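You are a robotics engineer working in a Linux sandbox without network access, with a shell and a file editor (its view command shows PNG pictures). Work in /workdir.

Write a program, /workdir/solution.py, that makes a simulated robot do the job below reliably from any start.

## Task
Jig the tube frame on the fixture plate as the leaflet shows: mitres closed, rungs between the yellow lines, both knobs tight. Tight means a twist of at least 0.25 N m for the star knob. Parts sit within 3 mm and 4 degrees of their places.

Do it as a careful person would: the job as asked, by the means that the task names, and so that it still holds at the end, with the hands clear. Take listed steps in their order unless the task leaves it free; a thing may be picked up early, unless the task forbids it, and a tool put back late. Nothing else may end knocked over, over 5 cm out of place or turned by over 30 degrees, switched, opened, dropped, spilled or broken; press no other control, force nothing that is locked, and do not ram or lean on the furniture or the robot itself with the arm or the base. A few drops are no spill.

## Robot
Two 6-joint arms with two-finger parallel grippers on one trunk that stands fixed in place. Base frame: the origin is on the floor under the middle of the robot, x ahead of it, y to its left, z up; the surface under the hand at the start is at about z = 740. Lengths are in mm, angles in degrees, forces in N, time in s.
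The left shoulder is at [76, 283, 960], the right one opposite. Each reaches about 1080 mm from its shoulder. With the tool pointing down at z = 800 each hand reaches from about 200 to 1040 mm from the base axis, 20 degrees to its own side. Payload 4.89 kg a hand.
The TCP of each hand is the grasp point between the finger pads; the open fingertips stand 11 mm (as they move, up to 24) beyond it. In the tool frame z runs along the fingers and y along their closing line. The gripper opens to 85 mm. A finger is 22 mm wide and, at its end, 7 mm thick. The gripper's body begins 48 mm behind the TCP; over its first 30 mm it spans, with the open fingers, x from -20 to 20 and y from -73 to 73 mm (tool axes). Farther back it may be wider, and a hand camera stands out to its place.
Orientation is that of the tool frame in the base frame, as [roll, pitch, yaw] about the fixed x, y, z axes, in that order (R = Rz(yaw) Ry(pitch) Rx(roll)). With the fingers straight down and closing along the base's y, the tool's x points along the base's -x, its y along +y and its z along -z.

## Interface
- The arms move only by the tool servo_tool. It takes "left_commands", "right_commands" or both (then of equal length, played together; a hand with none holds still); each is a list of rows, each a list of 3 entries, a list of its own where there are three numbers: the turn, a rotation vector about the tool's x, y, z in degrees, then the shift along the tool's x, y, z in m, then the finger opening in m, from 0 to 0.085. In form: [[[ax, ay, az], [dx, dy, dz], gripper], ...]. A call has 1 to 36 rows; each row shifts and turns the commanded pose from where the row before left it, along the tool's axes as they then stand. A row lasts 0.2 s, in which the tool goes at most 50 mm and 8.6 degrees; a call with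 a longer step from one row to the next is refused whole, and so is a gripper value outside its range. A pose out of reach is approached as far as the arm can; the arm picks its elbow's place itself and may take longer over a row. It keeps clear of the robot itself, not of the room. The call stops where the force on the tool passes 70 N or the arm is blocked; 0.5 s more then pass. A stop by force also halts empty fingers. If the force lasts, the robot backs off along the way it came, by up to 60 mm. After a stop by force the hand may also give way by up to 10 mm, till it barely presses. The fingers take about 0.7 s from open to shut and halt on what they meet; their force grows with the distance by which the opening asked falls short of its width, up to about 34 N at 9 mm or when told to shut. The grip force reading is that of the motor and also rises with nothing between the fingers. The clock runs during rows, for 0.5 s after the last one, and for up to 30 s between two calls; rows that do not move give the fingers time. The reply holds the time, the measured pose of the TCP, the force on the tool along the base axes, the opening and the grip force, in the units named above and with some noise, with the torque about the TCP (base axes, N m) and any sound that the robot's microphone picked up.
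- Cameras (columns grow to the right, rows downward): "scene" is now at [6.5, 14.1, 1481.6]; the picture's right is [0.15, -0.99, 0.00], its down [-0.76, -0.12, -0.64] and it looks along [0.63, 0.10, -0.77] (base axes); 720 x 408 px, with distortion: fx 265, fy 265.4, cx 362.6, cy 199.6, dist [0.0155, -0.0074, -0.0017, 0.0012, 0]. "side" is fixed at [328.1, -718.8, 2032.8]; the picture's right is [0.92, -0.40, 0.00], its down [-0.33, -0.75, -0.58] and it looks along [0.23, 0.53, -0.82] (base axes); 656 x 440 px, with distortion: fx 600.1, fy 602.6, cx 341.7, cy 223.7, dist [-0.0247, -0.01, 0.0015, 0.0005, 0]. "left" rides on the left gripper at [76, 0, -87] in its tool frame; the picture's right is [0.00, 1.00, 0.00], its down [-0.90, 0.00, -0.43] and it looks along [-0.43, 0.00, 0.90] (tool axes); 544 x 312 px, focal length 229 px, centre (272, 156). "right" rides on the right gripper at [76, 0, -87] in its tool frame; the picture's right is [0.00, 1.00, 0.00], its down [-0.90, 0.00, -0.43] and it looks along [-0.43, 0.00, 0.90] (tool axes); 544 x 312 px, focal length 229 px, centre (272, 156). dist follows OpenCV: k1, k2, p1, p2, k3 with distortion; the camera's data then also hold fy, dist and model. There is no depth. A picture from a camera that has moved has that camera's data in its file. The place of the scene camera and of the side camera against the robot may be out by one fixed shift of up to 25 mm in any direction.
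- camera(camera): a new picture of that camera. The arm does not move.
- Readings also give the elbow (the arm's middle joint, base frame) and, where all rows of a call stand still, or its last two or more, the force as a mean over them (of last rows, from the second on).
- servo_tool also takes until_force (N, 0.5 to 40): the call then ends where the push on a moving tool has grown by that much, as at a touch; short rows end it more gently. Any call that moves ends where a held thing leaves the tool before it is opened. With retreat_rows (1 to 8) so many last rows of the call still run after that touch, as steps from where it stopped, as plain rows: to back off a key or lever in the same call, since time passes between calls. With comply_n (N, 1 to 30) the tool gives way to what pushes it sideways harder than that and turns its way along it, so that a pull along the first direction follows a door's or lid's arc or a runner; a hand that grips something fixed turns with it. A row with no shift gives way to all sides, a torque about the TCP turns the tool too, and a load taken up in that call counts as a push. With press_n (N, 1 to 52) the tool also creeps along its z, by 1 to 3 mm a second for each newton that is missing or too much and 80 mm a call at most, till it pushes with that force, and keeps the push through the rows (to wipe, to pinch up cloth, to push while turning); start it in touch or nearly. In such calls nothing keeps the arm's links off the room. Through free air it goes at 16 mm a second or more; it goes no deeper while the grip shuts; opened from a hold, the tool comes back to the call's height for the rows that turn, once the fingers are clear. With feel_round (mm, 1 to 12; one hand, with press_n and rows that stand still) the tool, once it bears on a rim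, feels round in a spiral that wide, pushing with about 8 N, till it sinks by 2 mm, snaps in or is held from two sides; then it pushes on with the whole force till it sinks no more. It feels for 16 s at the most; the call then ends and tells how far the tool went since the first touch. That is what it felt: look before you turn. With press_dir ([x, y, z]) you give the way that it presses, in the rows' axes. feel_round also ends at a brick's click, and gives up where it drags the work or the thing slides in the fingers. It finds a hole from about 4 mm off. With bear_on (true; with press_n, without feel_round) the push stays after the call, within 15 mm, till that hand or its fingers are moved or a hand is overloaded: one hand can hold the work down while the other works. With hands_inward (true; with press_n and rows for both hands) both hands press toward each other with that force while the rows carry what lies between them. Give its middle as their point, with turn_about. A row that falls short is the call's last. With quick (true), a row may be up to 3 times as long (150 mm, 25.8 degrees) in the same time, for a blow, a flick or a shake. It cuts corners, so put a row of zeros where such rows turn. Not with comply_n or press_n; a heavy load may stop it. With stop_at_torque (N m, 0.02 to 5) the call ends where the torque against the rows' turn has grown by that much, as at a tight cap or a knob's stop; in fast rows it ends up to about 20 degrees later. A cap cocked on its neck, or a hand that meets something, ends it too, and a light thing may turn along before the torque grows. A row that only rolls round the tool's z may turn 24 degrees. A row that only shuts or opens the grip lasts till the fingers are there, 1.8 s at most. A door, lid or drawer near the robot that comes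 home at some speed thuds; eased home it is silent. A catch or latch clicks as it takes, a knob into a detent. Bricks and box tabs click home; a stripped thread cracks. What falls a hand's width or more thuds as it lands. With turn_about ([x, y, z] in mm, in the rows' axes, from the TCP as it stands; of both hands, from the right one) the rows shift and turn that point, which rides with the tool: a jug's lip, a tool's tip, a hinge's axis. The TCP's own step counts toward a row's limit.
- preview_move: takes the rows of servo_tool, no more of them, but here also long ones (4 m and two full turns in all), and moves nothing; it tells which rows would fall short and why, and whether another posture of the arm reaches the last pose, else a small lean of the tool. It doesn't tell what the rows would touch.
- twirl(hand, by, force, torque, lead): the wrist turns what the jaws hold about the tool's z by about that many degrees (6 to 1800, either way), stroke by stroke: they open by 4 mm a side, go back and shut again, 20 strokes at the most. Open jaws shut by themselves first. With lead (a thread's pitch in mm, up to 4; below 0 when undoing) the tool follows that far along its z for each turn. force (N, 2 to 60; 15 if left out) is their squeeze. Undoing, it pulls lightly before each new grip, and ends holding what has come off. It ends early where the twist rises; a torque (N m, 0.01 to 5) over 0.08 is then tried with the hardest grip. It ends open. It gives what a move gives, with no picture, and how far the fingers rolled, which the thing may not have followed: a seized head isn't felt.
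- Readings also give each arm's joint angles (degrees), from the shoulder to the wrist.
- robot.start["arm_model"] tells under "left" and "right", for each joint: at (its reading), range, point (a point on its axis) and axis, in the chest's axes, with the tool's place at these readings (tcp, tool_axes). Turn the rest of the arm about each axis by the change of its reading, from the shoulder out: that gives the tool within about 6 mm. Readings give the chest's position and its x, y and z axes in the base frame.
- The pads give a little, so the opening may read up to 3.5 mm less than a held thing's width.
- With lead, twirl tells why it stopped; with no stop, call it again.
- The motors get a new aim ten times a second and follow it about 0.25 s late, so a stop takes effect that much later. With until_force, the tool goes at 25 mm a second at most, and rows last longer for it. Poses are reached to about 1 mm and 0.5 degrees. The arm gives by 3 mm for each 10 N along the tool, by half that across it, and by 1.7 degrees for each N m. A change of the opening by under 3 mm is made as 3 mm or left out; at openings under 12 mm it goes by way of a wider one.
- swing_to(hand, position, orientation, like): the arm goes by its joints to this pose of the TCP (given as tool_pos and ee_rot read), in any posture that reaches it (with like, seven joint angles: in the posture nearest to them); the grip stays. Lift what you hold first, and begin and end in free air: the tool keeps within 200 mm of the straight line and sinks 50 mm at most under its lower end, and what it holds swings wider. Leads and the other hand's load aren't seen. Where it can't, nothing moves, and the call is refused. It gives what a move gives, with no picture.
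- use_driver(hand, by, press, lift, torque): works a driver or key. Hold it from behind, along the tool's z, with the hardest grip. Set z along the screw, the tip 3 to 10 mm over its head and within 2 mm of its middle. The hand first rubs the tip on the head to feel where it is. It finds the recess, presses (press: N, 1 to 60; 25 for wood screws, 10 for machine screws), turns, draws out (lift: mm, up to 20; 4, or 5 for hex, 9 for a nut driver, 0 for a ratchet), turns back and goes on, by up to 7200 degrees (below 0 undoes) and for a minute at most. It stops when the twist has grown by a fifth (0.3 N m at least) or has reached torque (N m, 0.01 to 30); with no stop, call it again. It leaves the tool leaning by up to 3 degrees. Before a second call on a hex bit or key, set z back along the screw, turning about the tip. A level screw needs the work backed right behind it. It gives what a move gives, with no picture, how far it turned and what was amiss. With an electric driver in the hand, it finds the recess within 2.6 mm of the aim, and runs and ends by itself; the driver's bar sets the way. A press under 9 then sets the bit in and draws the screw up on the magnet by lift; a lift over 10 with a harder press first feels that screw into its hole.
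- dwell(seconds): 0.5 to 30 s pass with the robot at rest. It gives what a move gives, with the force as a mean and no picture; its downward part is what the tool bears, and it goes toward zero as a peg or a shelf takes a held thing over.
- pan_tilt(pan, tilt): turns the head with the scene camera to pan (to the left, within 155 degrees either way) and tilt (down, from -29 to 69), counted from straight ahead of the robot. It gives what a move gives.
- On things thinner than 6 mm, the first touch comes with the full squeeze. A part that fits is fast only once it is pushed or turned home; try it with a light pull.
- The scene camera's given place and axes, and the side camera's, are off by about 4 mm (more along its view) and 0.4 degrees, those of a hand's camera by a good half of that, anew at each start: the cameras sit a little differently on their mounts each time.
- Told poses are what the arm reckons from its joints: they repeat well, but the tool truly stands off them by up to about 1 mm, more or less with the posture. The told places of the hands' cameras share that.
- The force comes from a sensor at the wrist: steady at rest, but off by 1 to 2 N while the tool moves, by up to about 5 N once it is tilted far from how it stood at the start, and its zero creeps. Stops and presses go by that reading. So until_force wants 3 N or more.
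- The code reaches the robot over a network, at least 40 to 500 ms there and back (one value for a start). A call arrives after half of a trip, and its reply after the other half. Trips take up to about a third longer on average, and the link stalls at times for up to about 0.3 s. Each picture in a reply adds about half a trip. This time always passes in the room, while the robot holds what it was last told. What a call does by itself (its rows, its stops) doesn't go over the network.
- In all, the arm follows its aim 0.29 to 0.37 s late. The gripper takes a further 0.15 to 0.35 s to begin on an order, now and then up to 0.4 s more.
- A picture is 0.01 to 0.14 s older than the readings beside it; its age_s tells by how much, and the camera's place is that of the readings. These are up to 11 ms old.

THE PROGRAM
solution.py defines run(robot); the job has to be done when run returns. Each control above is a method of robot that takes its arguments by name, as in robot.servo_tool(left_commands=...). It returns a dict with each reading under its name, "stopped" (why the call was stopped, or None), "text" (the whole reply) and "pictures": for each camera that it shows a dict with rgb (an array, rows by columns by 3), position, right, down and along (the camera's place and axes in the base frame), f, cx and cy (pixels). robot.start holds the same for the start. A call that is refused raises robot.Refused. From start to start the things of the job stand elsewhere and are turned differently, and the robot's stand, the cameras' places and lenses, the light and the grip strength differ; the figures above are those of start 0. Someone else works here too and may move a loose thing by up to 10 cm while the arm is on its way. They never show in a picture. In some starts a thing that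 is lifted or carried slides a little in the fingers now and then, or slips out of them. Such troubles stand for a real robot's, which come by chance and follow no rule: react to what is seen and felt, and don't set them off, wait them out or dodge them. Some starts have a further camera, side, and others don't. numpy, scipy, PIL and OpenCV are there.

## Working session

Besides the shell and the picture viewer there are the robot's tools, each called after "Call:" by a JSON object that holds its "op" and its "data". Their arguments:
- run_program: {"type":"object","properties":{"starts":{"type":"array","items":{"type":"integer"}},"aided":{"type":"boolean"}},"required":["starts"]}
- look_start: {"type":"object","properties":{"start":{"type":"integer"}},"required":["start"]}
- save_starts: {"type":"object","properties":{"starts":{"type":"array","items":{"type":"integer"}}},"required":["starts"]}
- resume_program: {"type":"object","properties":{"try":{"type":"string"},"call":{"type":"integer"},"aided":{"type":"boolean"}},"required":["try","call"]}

Start 0 reads:
clock: 0.0
left_tool_pos: [630.3, 351.1, 1019.8]
left_ee_rot: [-180.0, 0.0, 180.0]
left_force: [0.0, 0.0, 0.0]
left_wrist_torque: [0.0, 0.0, 0.0]
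left_width: 85.2
left_finger_force: 0.0
left_joint angles: [-6.6, 11.4, 0.0, 95.6, 107.0, 90.0, -6.6]
left_elbow: [144.1, 422.9, 1377.2]
right_tool_pos: [544.9, -131.5, 1006.9]
right_ee_rot: [-180.0, 0.0, -180.0]
right_force: [0.0, 0.0, 0.0]
right_wrist_torque: [0.0, 0.0, 0.0]
right_width: 85.2
right_finger_force: 0.2
right_joint angles: [17.0, 10.5, 0.0, 98.7, 109.2, 90.0, 17.0]
right_elbow: [132.1, -390.7, 1377.9]
chest position: [-0.1, 0.1, 959.9]
chest axes: [[1.0, 0.0, 0.0], [0.0, 1.0, 0.0], [0.0, 0.0, 1.0]]
head pan, tilt: [8.7, 50.2]
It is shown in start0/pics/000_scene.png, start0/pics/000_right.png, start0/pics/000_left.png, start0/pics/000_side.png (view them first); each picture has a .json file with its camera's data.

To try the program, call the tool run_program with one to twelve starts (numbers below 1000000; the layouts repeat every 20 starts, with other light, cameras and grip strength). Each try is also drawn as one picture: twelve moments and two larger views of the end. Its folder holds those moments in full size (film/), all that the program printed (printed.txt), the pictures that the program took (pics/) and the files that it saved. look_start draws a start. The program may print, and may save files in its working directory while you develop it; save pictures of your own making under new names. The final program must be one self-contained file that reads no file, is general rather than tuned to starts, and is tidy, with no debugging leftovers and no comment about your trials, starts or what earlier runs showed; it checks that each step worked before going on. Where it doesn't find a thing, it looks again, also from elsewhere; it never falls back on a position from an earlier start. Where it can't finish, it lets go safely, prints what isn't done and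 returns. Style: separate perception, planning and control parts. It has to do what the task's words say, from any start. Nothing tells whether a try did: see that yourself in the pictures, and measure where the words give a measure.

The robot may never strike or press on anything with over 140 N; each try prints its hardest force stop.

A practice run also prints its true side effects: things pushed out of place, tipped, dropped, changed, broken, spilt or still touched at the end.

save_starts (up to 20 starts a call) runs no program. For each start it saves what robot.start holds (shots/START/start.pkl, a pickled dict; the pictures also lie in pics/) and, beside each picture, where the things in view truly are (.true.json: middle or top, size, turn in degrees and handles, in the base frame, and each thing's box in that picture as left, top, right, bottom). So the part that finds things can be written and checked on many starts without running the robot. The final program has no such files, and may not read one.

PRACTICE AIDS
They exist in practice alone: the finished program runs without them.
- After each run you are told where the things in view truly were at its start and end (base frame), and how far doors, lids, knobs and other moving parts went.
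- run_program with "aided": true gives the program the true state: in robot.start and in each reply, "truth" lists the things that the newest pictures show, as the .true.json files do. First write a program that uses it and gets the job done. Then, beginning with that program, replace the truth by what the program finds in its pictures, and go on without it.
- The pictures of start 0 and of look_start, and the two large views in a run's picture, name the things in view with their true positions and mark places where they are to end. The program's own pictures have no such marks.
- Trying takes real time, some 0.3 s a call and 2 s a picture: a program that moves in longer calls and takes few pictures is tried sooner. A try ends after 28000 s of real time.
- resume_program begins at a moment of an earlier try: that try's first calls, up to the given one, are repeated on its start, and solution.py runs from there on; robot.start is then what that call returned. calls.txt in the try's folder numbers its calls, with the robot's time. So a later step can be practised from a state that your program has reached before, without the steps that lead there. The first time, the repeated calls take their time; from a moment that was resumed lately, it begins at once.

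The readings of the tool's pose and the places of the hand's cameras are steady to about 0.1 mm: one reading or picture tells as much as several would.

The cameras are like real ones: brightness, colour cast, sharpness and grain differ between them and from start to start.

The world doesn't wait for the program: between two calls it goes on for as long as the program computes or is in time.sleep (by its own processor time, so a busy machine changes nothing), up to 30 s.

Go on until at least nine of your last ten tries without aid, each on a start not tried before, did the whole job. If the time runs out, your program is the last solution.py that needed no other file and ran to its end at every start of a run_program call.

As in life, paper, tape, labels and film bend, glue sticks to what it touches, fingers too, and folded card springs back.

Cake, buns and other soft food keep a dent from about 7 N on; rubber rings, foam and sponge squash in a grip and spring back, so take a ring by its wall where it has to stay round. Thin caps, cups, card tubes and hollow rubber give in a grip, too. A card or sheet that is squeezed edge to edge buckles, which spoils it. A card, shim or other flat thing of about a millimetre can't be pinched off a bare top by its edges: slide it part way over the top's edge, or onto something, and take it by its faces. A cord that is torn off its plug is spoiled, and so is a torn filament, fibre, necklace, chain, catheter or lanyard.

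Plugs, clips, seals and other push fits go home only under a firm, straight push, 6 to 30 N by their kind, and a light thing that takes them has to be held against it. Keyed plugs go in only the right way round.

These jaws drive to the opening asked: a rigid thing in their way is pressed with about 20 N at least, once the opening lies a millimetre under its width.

```bash
cd /workdir; ls -laR . | head -50; cat start0/pics/*.json; nproc; free -g; python3 -c "import numpy, scipy, cv2, PIL; print(numpy.__version__, scipy.__version__, cv2.__version__, PIL.__version__)"
```

```text
.:
total 16
drwxr-xr-x  4 agent agent 4096 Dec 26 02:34 .
drwxr-xr-x 22 root  root  4096 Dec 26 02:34 ..
drwxr-xr-x  2 agent agent 4096 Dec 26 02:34 pics
drwxr-xr-x  3 agent agent 4096 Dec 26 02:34 start0

./pics:
total 8
drwxr-xr-x 2 agent agent 4096 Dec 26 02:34 .
drwxr-xr-x 4 agent agent 4096 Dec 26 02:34 ..

./start0:
total 12
drwxr-xr-x 3 agent agent 4096 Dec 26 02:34 .
drwxr-xr-x 4 agent agent 4096 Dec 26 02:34 ..
drwxr-xr-x 2 agent agent 4096 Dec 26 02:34 pics

./start0/pics:
total 1348
drwxr-xr-x 2 agent agent   4096 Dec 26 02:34 .
drwxr-xr-x 3 agent agent   4096 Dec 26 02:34 ..
-rw-r--r-- 1 agent agent    192 Jan  1  1970 000_left.json
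-rw-r--r-- 1 agent agent 233437 Jan  1  1970 000_left.png
-rw-r--r-- 1 agent agent    193 Jan  1  1970 000_right.json
-rw-r--r-- 1 agent agent 225178 Jan  1  1970 000_right.png
-rw-r--r-- 1 agent agent    272 Jan  1  1970 000_scene.json
-rw-r--r-- 1 agent agent 462412 Jan  1  1970 000_scene.png
-rw-r--r-- 1 agent agent    273 Jan  1  1970 000_side.json
-rw-r--r-- 1 agent agent 433526 Jan  1  1970 000_side.png
{"position": [554.7, 351.1, 1107.0], "right": [-0.0011, 1.0, -0.0003], "down": [0.903, 0.0011, 0.4295], "along": [0.4295, 0.0002, -0.903], "f": 229.3, "cx": 272.0, "cy": 156.0, "age_s": 0.025}{"position": [469.9, -131.7, 1094.0], "right": [-0.0006, 1.0, 0.0003], "down": [0.9029, 0.0005, 0.4298], "along": [0.4298, 0.0006, -0.9029], "f": 229.3, "cx": 272.0, "cy": 156.0, "age_s": 0.05}{"position": [6.5, 14.1, 1481.6], "right": [0.1505, -0.9886, 0.0], "down": [-0.7599, -0.1157, -0.6396], "along": [0.6324, 0.0962, -0.7687], "f": 265.0, "cx": 362.6, "cy": 199.6, "fy": 265.4, "dist": [0.0155, -0.0074, -0.0017, 0.0012, 0], "model": "radial", "age_s": 0.034}{"position": [328.1, -718.8, 2032.8], "right": [0.9174, -0.3979, 0.0], "down": [-0.325, -0.7494, -0.5769], "along": [0.2295, 0.5293, -0.8168], "f": 600.1, "cx": 341.7, "cy": 223.7, "fy": 602.6, "dist": [-0.0247, -0.01, 0.0015, 0.0005, 0], "model": "radial", "age_s": 0.055}2
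               total        used        free      shared  buff/cache   available
Mem:               3           0           3           0           0           3
Swap:              0           0           0
2.3.5 1.16.1 4.12.0 12.3.0
```

View /workdir/start0/pics/000_scene.png

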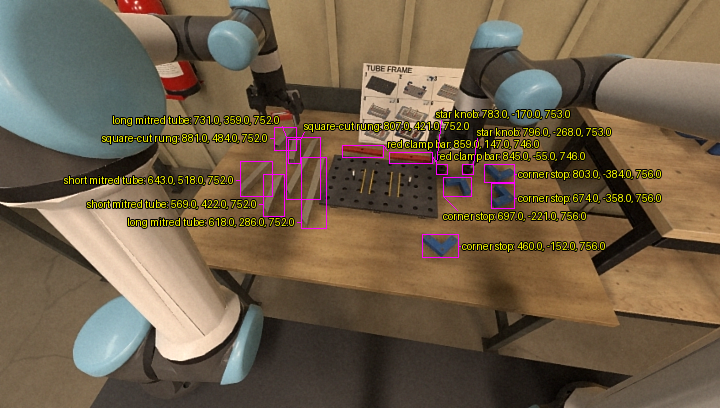

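View /workdir/start0/pics/000_right.png

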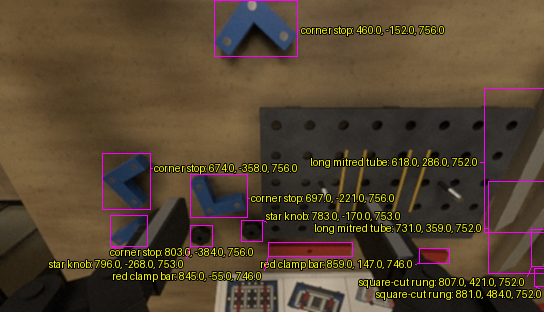

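View /workdir/start0/pics/000_left.png

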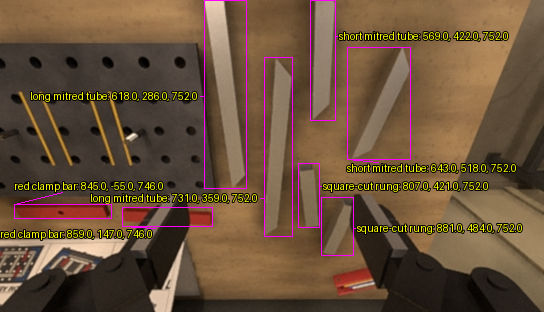

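View /workdir/start0/pics/000_side.png

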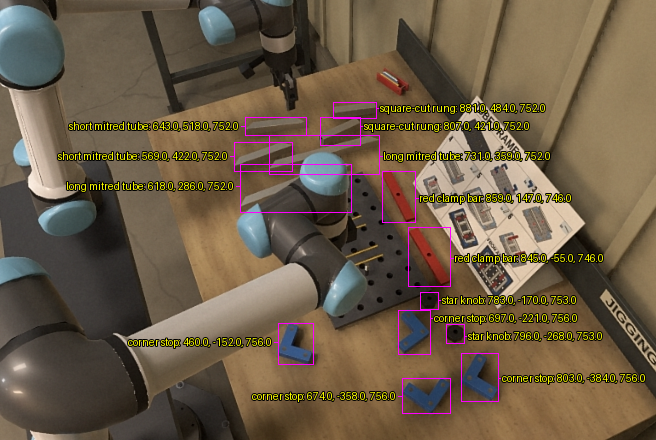

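Call:
{"op": "save_starts", "data": {"starts": [0,1,2,3,4,5,6,7,8,9,10,11,12,13,14,15,16,17,18,19]}}

```text
shots/0: start.pkl, pics/000_scene.true.json, pics/000_right.true.json, pics/000_left.true.json, pics/000_side.true.json
shots/1: start.pkl, pics/000_scene.true.json, pics/000_right.true.json, pics/000_left.true.json, pics/000_side.true.json
shots/2: start.pkl, pics/000_scene.true.json, pics/000_right.true.json, pics/000_left.true.json, pics/000_side.true.json
shots/3: start.pkl, pics/000_scene.true.json, pics/000_right.true.json, pics/000_left.true.json, pics/000_side.true.json
shots/4: start.pkl, pics/000_scene.true.json, pics/000_right.true.json, pics/000_left.true.json, pics/000_side.true.json
shots/5: start.pkl, pics/000_scene.true.json, pics/000_right.true.json, pics/000_left.true.json, pics/000_side.true.json
shots/6: start.pkl, pics/000_scene.true.json, pics/000_right.true.json, pics/000_left.true.json, pics/000_side.true.json
shots/7: start.pkl, pics/000_scene.true.json, pics/000_right.true.json, pics/000_left.true.json, pics/000_side.true.json
shots/8: start.pkl, pics/000_scene.true.json, pics/000_right.true.json, pics/000_left.true.json, pics/000_side.true.json
shots/9: start.pkl, pics/000_scene.true.json, pics/000_right.true.json, pics/000_left.true.json, pics/000_side.true.json
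shots/10: start.pkl, pics/000_scene.true.json, pics/000_right.true.json, pics/000_left.true.json, pics/000_side.true.json
shots/11: start.pkl, pics/000_scene.true.json, pics/000_right.true.json, pics/000_left.true.json, pics/000_side.true.json
shots/12: start.pkl, pics/000_scene.true.json, pics/000_right.true.json, pics/000_left.true.json, pics/000_side.true.json
shots/13: start.pkl, pics/000_scene.true.json, pics/000_right.true.json, pics/000_left.true.json, pics/000_side.true.json
shots/14: start.pkl, pics/000_scene.true.json, pics/000_right.true.json, pics/000_left.true.json, pics/000_side.true.json
shots/15: start.pkl, pics/000_scene.true.json, pics/000_right.true.json, pics/000_left.true.json, pics/000_side.true.json
shots/16: start.pkl, pics/000_scene.true.json, pics/000_right.true.json, pics/000_left.true.json, pics/000_side.true.json
shots/17: start.pkl, pics/000_scene.true.json, pics/000_right.true.json, pics/000_left.true.json, pics/000_side.true.json
shots/18: start.pkl, pics/000_scene.true.json, pics/000_right.true.json, pics/000_left.true.json, pics/000_side.true.json
shots/19: start.pkl, pics/000_scene.true.json, pics/000_right.true.json, pics/000_left.true.json, pics/000_side.true.json
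```

Call:
{"op": "look_start", "data": {"start": 1}}

```text
clock: 0.0
left_tool_pos: [531.3, 178.5, 1047.1]
left_ee_rot: [180.0, 0.0, 180.0]
left_force: [0.0, 0.0, 0.0]
left_wrist_torque: [0.0, 0.0, 0.0]
left_width: 85.2
left_finger_force: 0.1
left_joint angles: [12.5, 4.3, 0.0, 99.6, 104.0, 90.0, 12.5]
left_elbow: [90.1, 406.0, 1384.0]
right_tool_pos: [590.8, -298.6, 1075.6]
right_ee_rot: [180.0, 0.0, -179.9]
right_force: [0.0, 0.0, 0.0]
right_wrist_torque: [0.0, 0.0, 0.0]
right_width: 85.2
right_finger_force: 0.1
right_joint angles: [-1.4, 5.6, 0.0, 94.0, 99.5, 90.0, -1.4]
right_elbow: [101.9, -414.1, 1383.1]
chest position: [-0.1, 0.0, 960.0]
chest axes: [[1.0, 0.0004, 0.0], [-0.0004, 1.0, 0.0], [0.0, 0.0, 1.0]]
head pan, tilt: [4.2, 47.0]
pictures: runs/002_start1/pics/000_scene.png, runs/002_start1/pics/000_right.png, runs/002_start1/pics/000_left.png, runs/002_start1/pics/000_side.png
```

```bash
cd /workdir; python3 -c "
import json
d=json.load(open('shots/0/pics/000_scene.true.json'))
print(type(d))
for t in (d if isinstance(d,list) else d.items()): print(t)
import pickle
s=pickle.load(open('shots/0/start.pkl','rb'))
for k,v in s.items():
    if k=='pictures':
        for c,p in v.items(): print(c,{a:(b if a!='rgb' else b.shape) for a,b in p.items()})
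    else: print(k,':',v)
"; ls shots/0/pics runs/*
```

```text
<class 'dict'>
('time_s', 0.0)
('things', [{'name': 'corner stop', 'centre': [460.0, -152.0, 756.0], 'size': [74.0, 74.0, 31.0], 'yaw': 140.0, 'tilt': 0, 'foot_top_z': [740.0, 771.0], 'box': [422, 234, 458, 257]}, {'name': 'corner stop', 'centre': [803.0, -384.0, 756.0], 'size': [74.0, 74.0, 31.0], 'yaw': 123.0, 'tilt': 0, 'foot_top_z': [740.0, 771.0], 'box': [484, 164, 514, 182]}, {'name': 'corner stop', 'centre': [674.0, -358.0, 756.0], 'size': [74.0, 74.0, 31.0], 'yaw': -150.0, 'tilt': 0, 'foot_top_z': [740.0, 771.0], 'box': [491, 183, 514, 208]}, {'name': 'corner stop', 'centre': [697.0, -221.0, 756.0], 'size': [74.0, 74.0, 31.0], 'yaw': -77.0, 'tilt': 0, 'foot_top_z': [740.0, 771.0], 'box': [443, 177, 471, 196]}, {'name': 'long mitred tube', 'centre': [618.0, 286.0, 752.0], 'size': [324.0, 25.0, 25.0], 'yaw': 3.0, 'tilt': 0, 'foot_top_z': [740.0, 765.0], 'box': [301, 157, 326, 228]}, {'name': 'short mitred tube', 'centre': [569.0, 422.0, 752.0], 'size': [174.0, 25.0, 25.0], 'yaw': 3.0, 'tilt': 0, 'foot_top_z': [740.0, 765.0], 'box': [263, 174, 284, 216]}, {'name': 'square-cut rung', 'centre': [807.0, 421.0, 752.0], 'size': [124.0, 25.0, 25.0], 'yaw': 9.0, 'tilt': 0, 'foot_top_z': [740.0, 765.0], 'box': [288, 139, 300, 163]}, {'name': 'red clamp bar', 'centre': [859.0, 147.0, 746.0], 'size': [170.0, 26.0, 12.0], 'yaw': -94.0, 'tilt': 0, 'foot_top_z': [740.0, 752.0], 'box': [342, 145, 383, 157]}, {'name': 'long mitred tube', 'centre': [731.0, 359.0, 752.0], 'size': [324.0, 25.0, 25.0], 'yaw': -4.0, 'tilt': 0, 'foot_top_z': [740.0, 765.0], 'box': [286, 137, 320, 199]}, {'name': 'short mitred tube', 'centre': [643.0, 518.0, 752.0], 'size': [174.0, 25.0, 25.0], 'yaw': -14.0, 'tilt': 0, 'foot_top_z': [740.0,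 765.0], 'box': [240, 161, 272, 196]}, {'name': 'square-cut rung', 'centre': [881.0, 484.0, 752.0], 'size': [124.0, 25.0, 25.0], 'yaw': -13.0, 'tilt': 0, 'foot_top_z': [740.0, 765.0], 'box': [274, 127, 296, 150]}, {'name': 'red clamp bar', 'centre': [845.0, -55.0, 746.0], 'size': [170.0, 26.0, 12.0], 'yaw': -90.0, 'tilt': 0, 'foot_top_z': [740.0, 752.0], 'box': [389, 152, 432, 163]}, {'name': 'star knob', 'centre': [783.0, -170.0, 753.0], 'size': [39.0, 39.0, 26.0], 'yaw': -22.0, 'tilt': 0, 'foot_top_z': [740.0, 766.0], 'box': [436, 164, 447, 174]}, {'name': 'star knob', 'centre': [796.0, -268.0, 753.0], 'size': [39.0, 39.0, 26.0], 'yaw': 60.0, 'tilt': 0, 'foot_top_z': [740.0, 766.0], 'box': [462, 164, 473, 174]}])
stopped : None
text : clock: 0.0
left_tool_pos: [630.3, 351.1, 1019.8]
left_ee_rot: [-180.0, 0.0, 180.0]
left_force: [0.0, 0.0, 0.0]
left_wrist_torque: [0.0, 0.0, 0.0]
left_width: 85.2
left_finger_force: 0.0
left_joint angles: [-6.6, 11.4, 0.0, 95.6, 107.0, 90.0, -6.6]
left_elbow: [144.1, 422.9, 1377.2]
right_tool_pos: [544.9, -131.5, 1006.9]
right_ee_rot: [-180.0, 0.0, -180.0]
right_force: [0.0, 0.0, 0.0]
right_wrist_torque: [0.0, 0.0, 0.0]
right_width: 85.2
right_finger_force: 0.2
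right_joint angles: [17.0, 10.5, 0.0, 98.7, 109.2, 90.0, 17.0]
right_elbow: [132.1, -390.7, 1377.9]
chest position: [-0.1, 0.1, 959.9]
chest axes: [[1.0, 0.0, 0.0], [0.0, 1.0, 0.0], [0.0, 0.0, 1.0]]
head pan, tilt: [8.7, 50.2]
clock : 0.0
left_tool_pos : [630.3, 351.1, 1019.8]
left_ee_rot : [-180.0, 0.0, 180.0]
left_force : [0.0, 0.0, 0.0]
left_wrist_torque : [0.0, 0.0, 0.0]
left_width : 85.2
left_finger_force : 0.0
left_joint angles : [-6.6, 11.4, 0.0, 95.6, 107.0, 90.0, -6.6]
left_elbow : [144.1, 422.9, 1377.2]
right_tool_pos : [544.9, -131.5, 1006.9]
right_ee_rot : [-180.0, 0.0, -180.0]
right_force : [0.0, 0.0, 0.0]
right_wrist_torque : [0.0, 0.0, 0.0]
right_width : 85.2
right_finger_force : 0.2
right_joint angles : [17.0, 10.5, 0.0, 98.7, 109.2, 90.0, 17.0]
right_elbow : [132.1, -390.7, 1377.9]
chest position : [-0.1, 0.1, 959.9]
chest axes : [[1.0, 0.0, 0.0], [0.0, 1.0, 0.0], [0.0, 0.0, 1.0]]
head pan, tilt : [8.7, 50.2]
scene {'position': array([   6.5,   14.1, 1481.6]), 'right': array([ 0.1505, -0.9886,  0.    ]), 'down': array([-0.7599, -0.1157, -0.6396]), 'along': array([ 0.6324,  0.0962, -0.7687]), 'f': 265.0, 'cx': 362.6, 'cy': 199.6, 'fy': 265.4, 'dist': array([ 0.0155, -0.0074, -0.0017,  0.0012,  0.    ]), 'model': 'radial', 'age_s': 0.034, 'rgb': (408, 720, 3)}
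right {'position': array([ 469.9, -131.7, 1094. ]), 'right': array([-6.e-04,  1.e+00,  3.e-04]), 'down': array([9.029e-01, 5.000e-04, 4.298e-01]), 'along': array([ 4.298e-01,  6.000e-04, -9.029e-01]), 'f': 229.3, 'cx': 272.0, 'cy': 156.0, 'age_s': 0.05, 'rgb': (312, 544, 3)}
left {'position': array([ 554.7,  351.1, 1107. ]), 'right': array([-1.1e-03,  1.0e+00, -3.0e-04]), 'down': array([0.903 , 0.0011, 0.4295]), 'along': array([ 4.295e-01,  2.000e-04, -9.030e-01]), 'f': 229.3, 'cx': 272.0, 'cy': 156.0, 'age_s': 0.025, 'rgb': (312, 544, 3)}
side {'position': array([ 328.1, -718.8, 2032.8]), 'right': array([ 0.9174, -0.3979,  0.    ]), 'down': array([-0.325 , -0.7494, -0.5769]), 'along': array([ 0.2295,  0.5293, -0.8168]), 'f': 600.1, 'cx': 341.7, 'cy': 223.7, 'fy': 602.6, 'dist': array([-0.0247, -0.01  ,  0.0015,  0.0005,  0.    ]), 'model': 'radial', 'age_s': 0.055, 'rgb': (440, 656, 3)}
arm_model : {'left': {'at': [-6.58, 11.39, 0.0, 95.63, 107.0, 90.0, -6.55], 'range': [[-170.0, 170.0], [-95.0, 112.0], [0.0, 0.0], [2.0, 164.0], [-66.0, 273.0], [-170.0, 170.0], [-175.0, 175.0]], 'point': [[60.0, 420.0, 0.0], [75.8, 282.9, 0.0], [75.8, 282.9, 0.0], [144.2, 422.7, 416.6], [516.6, 465.6, 301.9], [531.1, 339.5, 301.9], [630.4, 350.9, 201.9]], 'axis': [[0.0, 0.0, -1.0], [-0.1147, 0.9934, 0.0], [0.0, 0.0, 0.0], [-0.1147, 0.9934, 0.0], [0.1147, -0.9934, 0.0], [0.9934, 0.1147, -0.0003], [0.0003, 0.0001, 1.0]], 'slides': [False, False, False, False, False, False, False], 'tcp': [630.4, 350.9, 59.8], 'tool_axes': [[-1.0, -0.0005, 0.0003], [-0.0005, 1.0, -0.0001], [-0.0003, -0.0001, -1.0]]}, 'right': {'at': [17.0, 10.55, 0.0, 98.67, 109.21, 89.99, 16.99], 'range': [[-170.0, 170.0], [-95.0, 112.0], [0.0, 0.0], [2.0, 164.0], [-66.0, 273.0], [-170.0, 170.0], [-175.0, 175.0]], 'point':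 [[60.0, -420.0, 0.0], [19.6, -288.0, 0.0], [19.6, -288.0, 0.0], [132.3, -390.6, 417.8], [486.3, -282.3, 288.8], [449.2, -160.9, 288.8], [544.8, -131.6, 188.8]], 'axis': [[0.0, 0.0, 1.0], [-0.2924, 0.9563, 0.0], [0.0, 0.0, 0.0], [-0.2924, 0.9563, 0.0], [0.2924, -0.9563, 0.0], [-0.9563, -0.2924, 0.0001], [-0.0001, 0.0001, -1.0]], 'slides': [False, False, False, False, False, False, False], 'tcp': [544.8, -131.6, 46.8], 'tool_axes': [[-1.0, -0.0002, 0.0001], [-0.0002, 1.0, 0.0001], [-0.0001, 0.0001, -1.0]]}}
runs/002_start1:
pics

shots/0/pics:
000_left.json
000_left.png
000_left.true.json
000_right.json
000_right.png
000_right.true.json
000_scene.json
000_scene.png
000_scene.true.json
000_side.json
000_side.png
000_side.true.json
```

View /workdir/runs/002_start1/pics/000_scene.png

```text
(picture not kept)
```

View /workdir/runs/002_start1/pics/000_side.png

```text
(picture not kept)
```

```bash
cd /workdir; cat > lay.py <<'E'
import json,glob,pickle
import numpy as np
from PIL import Image
for s in range(20):
    T={}
    for f in glob.glob(f'shots/{s}/pics/*.true.json'):
        for t in json.load(open(f))['things']:
            T[(t['name'],tuple(t['centre']))]=t
    st=pickle.load(open(f'shots/{s}/start.pkl','rb'))
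    print('start',s,list(st['pictures']),st['left_tool_pos'],st['right_tool_pos'],st['chest position'],st['head pan, tilt'])
    by={}
    for k,t in sorted(T.items()): by.setdefault(t['name'],[]).append(t)
    for n,l in by.items(): print('   ',n,l[0]['size'],[(int(t['centre'][0]),int(t['centre'][1]),int(t['centre'][2]),int(t['yaw'])) for t in l])
for k in range(2):
    im=Image.new('RGB',(720*2,408*5))
    for i in range(10):
        st=pickle.load(open(f'shots/{k*10+i}/start.pkl','rb'))
        im.paste(Image.fromarray(st['pictures']['scene']['rgb']),((i%2)*720,(i//2)*408))
    im.save(f'pics/mont{k}.png')
E
python3 lay.py
```

```text
start 0 ['scene', 'right', 'left', 'side'] [630.3, 351.1, 1019.8] [544.9, -131.5, 1006.9] [-0.1, 0.1, 959.9] [8.7, 50.2]
    corner stop [74.0, 74.0, 31.0] [(460, -152, 756, 140), (674, -358, 756, -150), (697, -221, 756, -77), (803, -384, 756, 123)]
    long mitred tube [324.0, 25.0, 25.0] [(618, 286, 752, 3), (731, 359, 752, -4)]
    red clamp bar [170.0, 26.0, 12.0] [(845, -55, 746, -90), (859, 147, 746, -94)]
    short mitred tube [174.0, 25.0, 25.0] [(569, 422, 752, 3), (643, 518, 752, -14)]
    square-cut rung [124.0, 25.0, 25.0] [(807, 421, 752, 9), (881, 484, 752, -13)]
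    star knob [39.0, 39.0, 26.0] [(783, -170, 753, -22), (796, -268, 753, 60)]
start 1 ['scene', 'right', 'left', 'side'] [531.3, 178.5, 1047.1] [590.8, -298.6, 1075.6] [-0.1, 0.0, 960.0] [4.2, 47.0]
    corner stop [74.0, 74.0, 31.0] [(522, -329, 756, 23), (735, -313, 756, 79), (744, -458, 756, 162), (889, -452, 756, 115)]
    long mitred tube [324.0, 25.0, 25.0] [(797, 305, 752, -1), (866, 355, 752, -2)]
    red clamp bar [170.0, 26.0, 12.0] [(933, -79, 746, -96), (956, 134, 746, -95)]
    short mitred tube [174.0, 25.0, 25.0] [(730, 412, 752, 4), (742, 518, 752, 4)]
    square-cut rung [124.0, 25.0, 25.0] [(906, 492, 752, -29), (971, 406, 752, -4)]
    star knob [39.0, 39.0, 26.0] [(852, -220, 753, -69), (964, -216, 753, -124)]
start 2 ['scene', 'right', 'left', 'side'] [503.3, 329.7, 1090.0] [533.1, -173.1, 1013.6] [0.1, -0.0, 960.0] [13.7, 52.4]
    corner stop [74.0, 74.0, 31.0] [(435, -32, 756, 1), (441, -253, 756, -116), (558, -153, 756, 162), (620, -275, 756, 168)]
    long mitred tube [324.0, 25.0, 25.0] [(657, 402, 752, 2), (694, 347, 752, -1)]
    red clamp bar [170.0, 26.0, 12.0] [(842, -16, 746, -85), (842, 211, 746, -88)]
    short mitred tube [174.0, 25.0, 25.0] [(601, 555, 752, 30), (654, 455, 752, -1)]
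    square-cut rung [124.0, 25.0, 25.0] [(835, 462, 752, -1), (860, 544, 752, -14)]
    star knob [39.0, 39.0, 26.0] [(710, -139, 753, -59), (900, -323, 753, 141)]
start 3 ['scene', 'right', 'left', 'side'] [566.7, 292.6, 1100.9] [538.7, -257.6, 1023.0] [-0.0, -0.1, 960.0] [1.0, 46.5]
    corner stop [74.0, 74.0, 31.0] [(543, -431, 756, -8), (641, -261, 756, -136), (750, -416, 756, 159), (780, -223, 756, -47)]
    long mitred tube [324.0, 25.0, 25.0] [(733, 286, 752, 4), (760, 351, 752, 3)]
    red clamp bar [170.0, 26.0, 12.0] [(935, 159, 746, 92), (940, -66, 746, -76)]
    short mitred tube [174.0, 25.0, 25.0] [(649, 503, 752, 1), (692, 412, 752, 2)]
    square-cut rung [124.0, 25.0, 25.0] [(886, 531, 752, 25), (926, 411, 752, -1)]
    star knob [39.0, 39.0, 26.0] [(872, -202, 753, -84), (972, -338, 753, -26)]
start 4 ['scene', 'right', 'left', 'side'] [539.1, 153.4, 1075.0] [555.4, -316.7, 1066.1] [-0.1, 0.1, 960.0] [-7.2, 48.7]
    corner stop [74.0, 74.0, 31.0] [(440, -481, 756, 13), (469, -349, 756, -117), (607, -468, 756, -85), (712, -504, 756, 161)]
    long mitred tube [324.0, 25.0, 25.0] [(767, 149, 752, 6), (795, 217, 752, -2)]
    red clamp bar [170.0, 26.0, 12.0] [(844, -197, 746, -87), (854, 4, 746, -84)]
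    short mitred tube [174.0, 25.0, 25.0] [(622, 349, 752, 21), (640, 264, 752, 0)]
    square-cut rung [124.0, 25.0, 25.0] [(851, 274, 752, 5), (889, 336, 752, 8)]
    star knob [39.0, 39.0, 26.0] [(715, -327, 753, -115), (841, -472, 753, 81)]
start 5 ['scene', 'right', 'left', 'side'] [601.8, 413.8, 1020.3] [584.0, -198.4, 1061.2] [-0.0, -0.1, 960.1] [4.8, 49.6]
    corner stop [74.0, 74.0, 31.0] [(500, -126, 756, 43), (544, -384, 756, 54), (648, -183, 756, -27), (991, -293, 756, 99)]
    long mitred tube [324.0, 25.0, 25.0] [(632, 402, 752, 2), (797, 334, 752, 3)]
    red clamp bar [170.0, 26.0, 12.0] [(858, 184, 746, -86), (861, -55, 746, -104)]
    short mitred tube [174.0, 25.0, 25.0] [(596, 552, 752, -9), (616, 476, 752, 2)]
    square-cut rung [124.0, 25.0, 25.0] [(770, 580, 752, -16), (797, 461, 752, -2)]
    star knob [39.0, 39.0, 26.0] [(748, -179, 753, -113), (821, -259, 753, -57)]
start 6 ['scene', 'right', 'left', 'side'] [603.9, 221.9, 1057.1] [611.7, -436.4, 1009.0] [-0.0, -0.1, 960.2] [-0.2, 47.3]
    corner stop [74.0, 74.0, 31.0] [(526, -449, 756, -6), (596, -296, 756, -78), (711, -325, 756, 74), (753, -482, 756, 62)]
    long mitred tube [324.0, 25.0, 25.0] [(701, 269, 752, 1), (711, 186, 752, 4)]
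    red clamp bar [170.0, 26.0, 12.0] [(888, -188, 746, -94), (913, 64, 746, -89)]
    short mitred tube [174.0, 25.0, 25.0] [(612, 375, 752, -173), (690, 314, 752, 0)]
    square-cut rung [124.0, 25.0, 25.0] [(815, 451, 752, -179), (953, 269, 752, -29)]
    star knob [39.0, 39.0, 26.0] [(833, -334, 753, -132), (904, -382, 753, 36)]
start 7 ['scene', 'right', 'left', 'side'] [567.4, 175.2, 1070.0] [608.1, -400.6, 1036.1] [-0.0, -0.1, 960.0] [-9.2, 46.8]
    corner stop [74.0, 74.0, 31.0] [(476, -405, 756, -110), (644, -535, 756, -92), (705, -352, 756, -134), (946, -405, 756, 31)]
    long mitred tube [324.0, 25.0, 25.0] [(725, 140, 752, 3), (771, 204, 752, 4)]
    red clamp bar [170.0, 26.0, 12.0] [(834, 16, 746, -103), (837, -230, 746, -99)]
    short mitred tube [174.0, 25.0, 25.0] [(620, 268, 752, 1), (700, 362, 752, 0)]
    square-cut rung [124.0, 25.0, 25.0] [(845, 268, 752, -1), (920, 330, 752, 1)]
    star knob [39.0, 39.0, 26.0] [(807, -383, 753, -89), (826, -463, 753, 93)]
start 8 ['scene', 'right', 'left', 'side'] [712.3, 360.7, 1008.0] [656.4, -334.4, 1037.8] [0.0, 0.1, 959.9] [1.4, 44.4]
    corner stop [74.0, 74.0, 31.0] [(641, -344, 756, 83), (656, -188, 756, -125), (773, -416, 756, 157), (773, -227, 756, -76)]
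    long mitred tube [324.0, 25.0, 25.0] [(775, 350, 752, 6), (788, 286, 752, 2)]
    red clamp bar [170.0, 26.0, 12.0] [(885, -64, 746, -92), (896, 140, 746, -86)]
    short mitred tube [174.0, 25.0, 25.0] [(671, 419, 752, 4), (671, 476, 752, -1)]
    square-cut rung [124.0, 25.0, 25.0] [(872, 501, 752, 31), (948, 418, 752, -5)]
    star knob [39.0, 39.0, 26.0] [(865, -209, 753, 85), (972, -341, 753, 125)]
start 9 ['scene', 'right', 'left', 'side'] [529.7, 183.0, 1112.0] [576.8, -191.7, 1087.5] [0.0, 0.0, 960.0] [4.5, 51.5]
    corner stop [74.0, 74.0, 31.0] [(451, -259, 756, -85), (674, -409, 756, 179), (687, -275, 756, 124), (878, -384, 756, -176)]
    long mitred tube [324.0, 25.0, 25.0] [(710, 310, 752, -2), (720, 228, 752, 4)]
    red clamp bar [170.0, 26.0, 12.0] [(834, -109, 746, -97), (868, 78, 746, -91)]
    short mitred tube [174.0, 25.0, 25.0] [(581, 375, 752, -3), (642, 464, 752, -25)]
    square-cut rung [124.0, 25.0, 25.0] [(756, 371, 752, 9), (894, 443, 752, 15)]
    star knob [39.0, 39.0, 26.0] [(826, -506, 753, -142), (884, -248, 753, -122)]
start 10 ['scene', 'right', 'left', 'side'] [609.3, 297.1, 1103.0] [669.9, -269.5, 1047.5] [-0.1, 0.0, 960.0] [8.3, 46.9]
    corner stop [74.0, 74.0, 31.0] [(553, -175, 756, -100), (662, -158, 756, -102), (704, -320, 756, 85), (761, -174, 756, 90)]
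    long mitred tube [324.0, 25.0, 25.0] [(765, 407, 752, 0), (786, 361, 752, 0)]
    red clamp bar [170.0, 26.0, 12.0] [(891, 7, 746, -88), (896, 199, 746, -90)]
    short mitred tube [174.0, 25.0, 25.0] [(613, 553, 752, 19), (663, 453, 752, -177)]
    square-cut rung [124.0, 25.0, 25.0] [(888, 470, 752, -5), (895, 565, 752, 21)]
    star knob [39.0, 39.0, 26.0] [(881, -187, 753, -59), (964, -288, 753, -69)]
start 11 ['scene', 'right', 'left', 'side'] [547.4, 266.0, 1041.1] [579.9, -238.0, 1073.6] [-0.0, 0.1, 960.0] [5.7, 51.6]
    corner stop [74.0, 74.0, 31.0] [(419, -115, 756, -155), (584, -301, 756, 45), (912, -230, 756, -35), (925, -373, 756, -151)]
    long mitred tube [324.0, 25.0, 25.0] [(698, 301, 752, 1), (779, 357, 752, -2)]
    red clamp bar [170.0, 26.0, 12.0] [(838, -76, 746, -89), (867, 126, 746, -89)]
    short mitred tube [174.0, 25.0, 25.0] [(541, 500, 752, 4), (581, 421, 752, -3)]
    square-cut rung [124.0, 25.0, 25.0] [(807, 418, 752, 9), (882, 488, 752, 4)]
    star knob [39.0, 39.0, 26.0] [(749, -276, 753, -2), (824, -307, 753, -91)]
start 12 ['scene', 'right', 'left', 'side'] [533.5, 172.8, 1039.4] [577.0, -347.4, 1098.5] [-0.2, -0.1, 960.0] [-7.7, 47.9]
    corner stop [74.0, 74.0, 31.0] [(513, -431, 756, 175), (517, -178, 756, 160), (632, -431, 756, 12), (634, -310, 756, -4)]
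    long mitred tube [324.0, 25.0, 25.0] [(750, 211, 752, 1), (770, 262, 752, 0)]
    red clamp bar [170.0, 26.0, 12.0] [(903, -195, 746, -99), (917, 11, 746, -91)]
    short mitred tube [174.0, 25.0, 25.0] [(630, 381, 752, -2), (663, 316, 752, -9)]
    square-cut rung [124.0, 25.0, 25.0] [(896, 307, 752, 0), (896, 405, 752, 30)]
    star knob [39.0, 39.0, 26.0] [(745, -394, 753, 39), (1017, -410, 753, -19)]
start 13 ['scene', 'right', 'left', 'side'] [661.8, 279.3, 1011.2] [514.2, -222.9, 1007.2] [-0.1, 0.2, 960.2] [-4.2, 47.7]
    corner stop [74.0, 74.0, 31.0] [(526, -317, 756, 67), (597, -468, 756, -108), (669, -279, 756, -105), (924, -365, 756, 43)]
    long mitred tube [324.0, 25.0, 25.0] [(732, 251, 752, 0), (748, 297, 752, 0)]
    red clamp bar [170.0, 26.0, 12.0] [(873, 84, 746, -97), (877, -163, 746, 96)]
    short mitred tube [174.0, 25.0, 25.0] [(579, 362, 752, 1), (619, 412, 752, 1)]
    square-cut rung [124.0, 25.0, 25.0] [(758, 351, 752, -10), (919, 421, 752, -34)]
    star knob [39.0, 39.0, 26.0] [(748, -402, 753, 155), (762, -287, 753, -99)]
start 14 ['scene', 'right', 'left', 'side'] [659.3, 329.8, 1029.1] [602.9, -202.3, 1059.4] [0.0, 0.0, 959.8] [7.7, 49.5]
    corner stop [74.0, 74.0, 31.0] [(532, -363, 756, -44), (679, -359, 756, -86), (858, -392, 756, -10), (910, -248, 756, 160)]
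    long mitred tube [324.0, 25.0, 25.0] [(649, 412, 752, -2), (724, 361, 752, 1)]
    red clamp bar [170.0, 26.0, 12.0] [(842, -13, 746, -80), (851, 242, 746, -106)]
    short mitred tube [174.0, 25.0, 25.0] [(583, 555, 752, -7), (624, 474, 752, 1)]
    square-cut rung [124.0, 25.0, 25.0] [(823, 464, 752, -3), (842, 531, 752, 13)]
    star knob [39.0, 39.0, 26.0] [(746, -203, 753, 10), (777, -308, 753, -83)]
start 15 ['scene', 'right', 'left', 'side'] [632.4, 298.6, 1106.8] [574.3, -158.8, 1074.4] [-0.0, -0.1, 960.0] [4.4, 48.5]
    corner stop [74.0, 74.0, 31.0] [(527, -264, 756, -24), (724, -225, 756, 90), (744, -370, 756, -5), (997, -226, 756, 87)]
    long mitred tube [324.0, 25.0, 25.0] [(769, 284, 752, -2), (788, 348, 752, 4)]
    red clamp bar [170.0, 26.0, 12.0] [(947, -67, 746, 71), (1096, 388, 746, -99)]
    short mitred tube [174.0, 25.0, 25.0] [(647, 504, 752, 17), (700, 420, 752, -7)]
    square-cut rung [124.0, 25.0, 25.0] [(835, 495, 752, 0), (890, 413, 752, -11)]
    star knob [39.0, 39.0, 26.0] [(855, -336, 753, -23), (912, -224, 753, -103)]
start 16 ['scene', 'right', 'left', 'side'] [556.6, 212.7, 1009.7] [524.1, -198.6, 1095.0] [-0.0, 0.1, 960.2] [0.5, 46.5]
    corner stop [74.0, 74.0, 31.0] [(552, -338, 756, -112), (671, -382, 756, -121), (809, -258, 756, -114), (819, -429, 756, 127)]
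    long mitred tube [324.0, 25.0, 25.0] [(803, 308, 752, -1), (808, 245, 752, 6)]
    red clamp bar [170.0, 26.0, 12.0] [(948, -120, 746, -82), (952, 89, 746, -98)]
    short mitred tube [174.0, 25.0, 25.0] [(685, 428, 752, 2), (705, 368, 752, 3)]
    square-cut rung [124.0, 25.0, 25.0] [(888, 440, 752, 1), (946, 374, 752, -5)]
    star knob [39.0, 39.0, 26.0] [(951, -268, 753, 15), (1051, -268, 753, 71)]
start 17 ['scene', 'right', 'left', 'side'] [640.7, 230.9, 1007.8] [660.6, -392.7, 1073.7] [-0.1, -0.0, 960.1] [0.9, 48.4]
    corner stop [74.0, 74.0, 31.0] [(531, -339, 756, -145), (685, -295, 756, -51), (716, -478, 756, -71), (974, -329, 756, -155)]
    long mitred tube [324.0, 25.0, 25.0] [(684, 311, 752, 1), (733, 242, 752, -4)]
    red clamp bar [170.0, 26.0, 12.0] [(842, 106, 746, -104), (844, -105, 746, -71)]
    short mitred tube [174.0, 25.0, 25.0] [(604, 370, 752, -6), (626, 431, 752, 4)]
    square-cut rung [124.0, 25.0, 25.0] [(845, 360, 752, -3), (852, 440, 752, -31)]
    star knob [39.0, 39.0, 26.0] [(801, -266, 753, -113), (865, -368, 753, -86)]
start 18 ['scene', 'right', 'left', 'side'] [524.0, 199.1, 1028.9] [670.1, -231.7, 1043.8] [-0.0, 0.1, 960.0] [-5.0, 48.7]
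    corner stop [74.0, 74.0, 31.0] [(480, -199, 756, 72), (552, -498, 756, -156), (677, -461, 756, 50), (715, -259, 756, 19)]
    long mitred tube [324.0, 25.0, 25.0] [(688, 247, 752, 4), (691, 311, 752, 3)]
    red clamp bar [170.0, 26.0, 12.0] [(853, 86, 746, -91), (855, -151, 746, 100)]
    short mitred tube [174.0, 25.0, 25.0] [(635, 470, 752, 15), (640, 377, 752, 0)]
    square-cut rung [124.0, 25.0, 25.0] [(812, 376, 752, 1), (826, 446, 752, -10)]
    star knob [39.0, 39.0, 26.0] [(835, -281, 753, -84), (840, -365, 753, -160)]
    tube frame leaflet [420.0, 193.0, 265.0] [(1007, -66, 873, -92)]
start 19 ['scene', 'right', 'left', 'side'] [610.9, 276.6, 1103.0] [560.1, -300.7, 1042.8] [0.2, -0.0, 960.1] [0.5, 47.3]
    corner stop [74.0, 74.0, 31.0] [(564, -326, 756, -63), (725, -365, 756, 107), (932, -485, 756, 96), (1009, -388, 756, -88)]
    long mitred tube [324.0, 25.0, 25.0] [(692, 199, 752, 4), (779, 266, 752, 2)]
    red clamp bar [170.0, 26.0, 12.0] [(891, -130, 746, -87), (898, 61, 746, -87)]
    short mitred tube [174.0, 25.0, 25.0] [(690, 314, 752, 0), (695, 422, 752, -161)]
    square-cut rung [124.0, 25.0, 25.0] [(872, 314, 752, 0), (905, 405, 752, 19)]
    star knob [39.0, 39.0, 26.0] [(843, -290, 753, -66), (923, -389, 753, -83)]
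```

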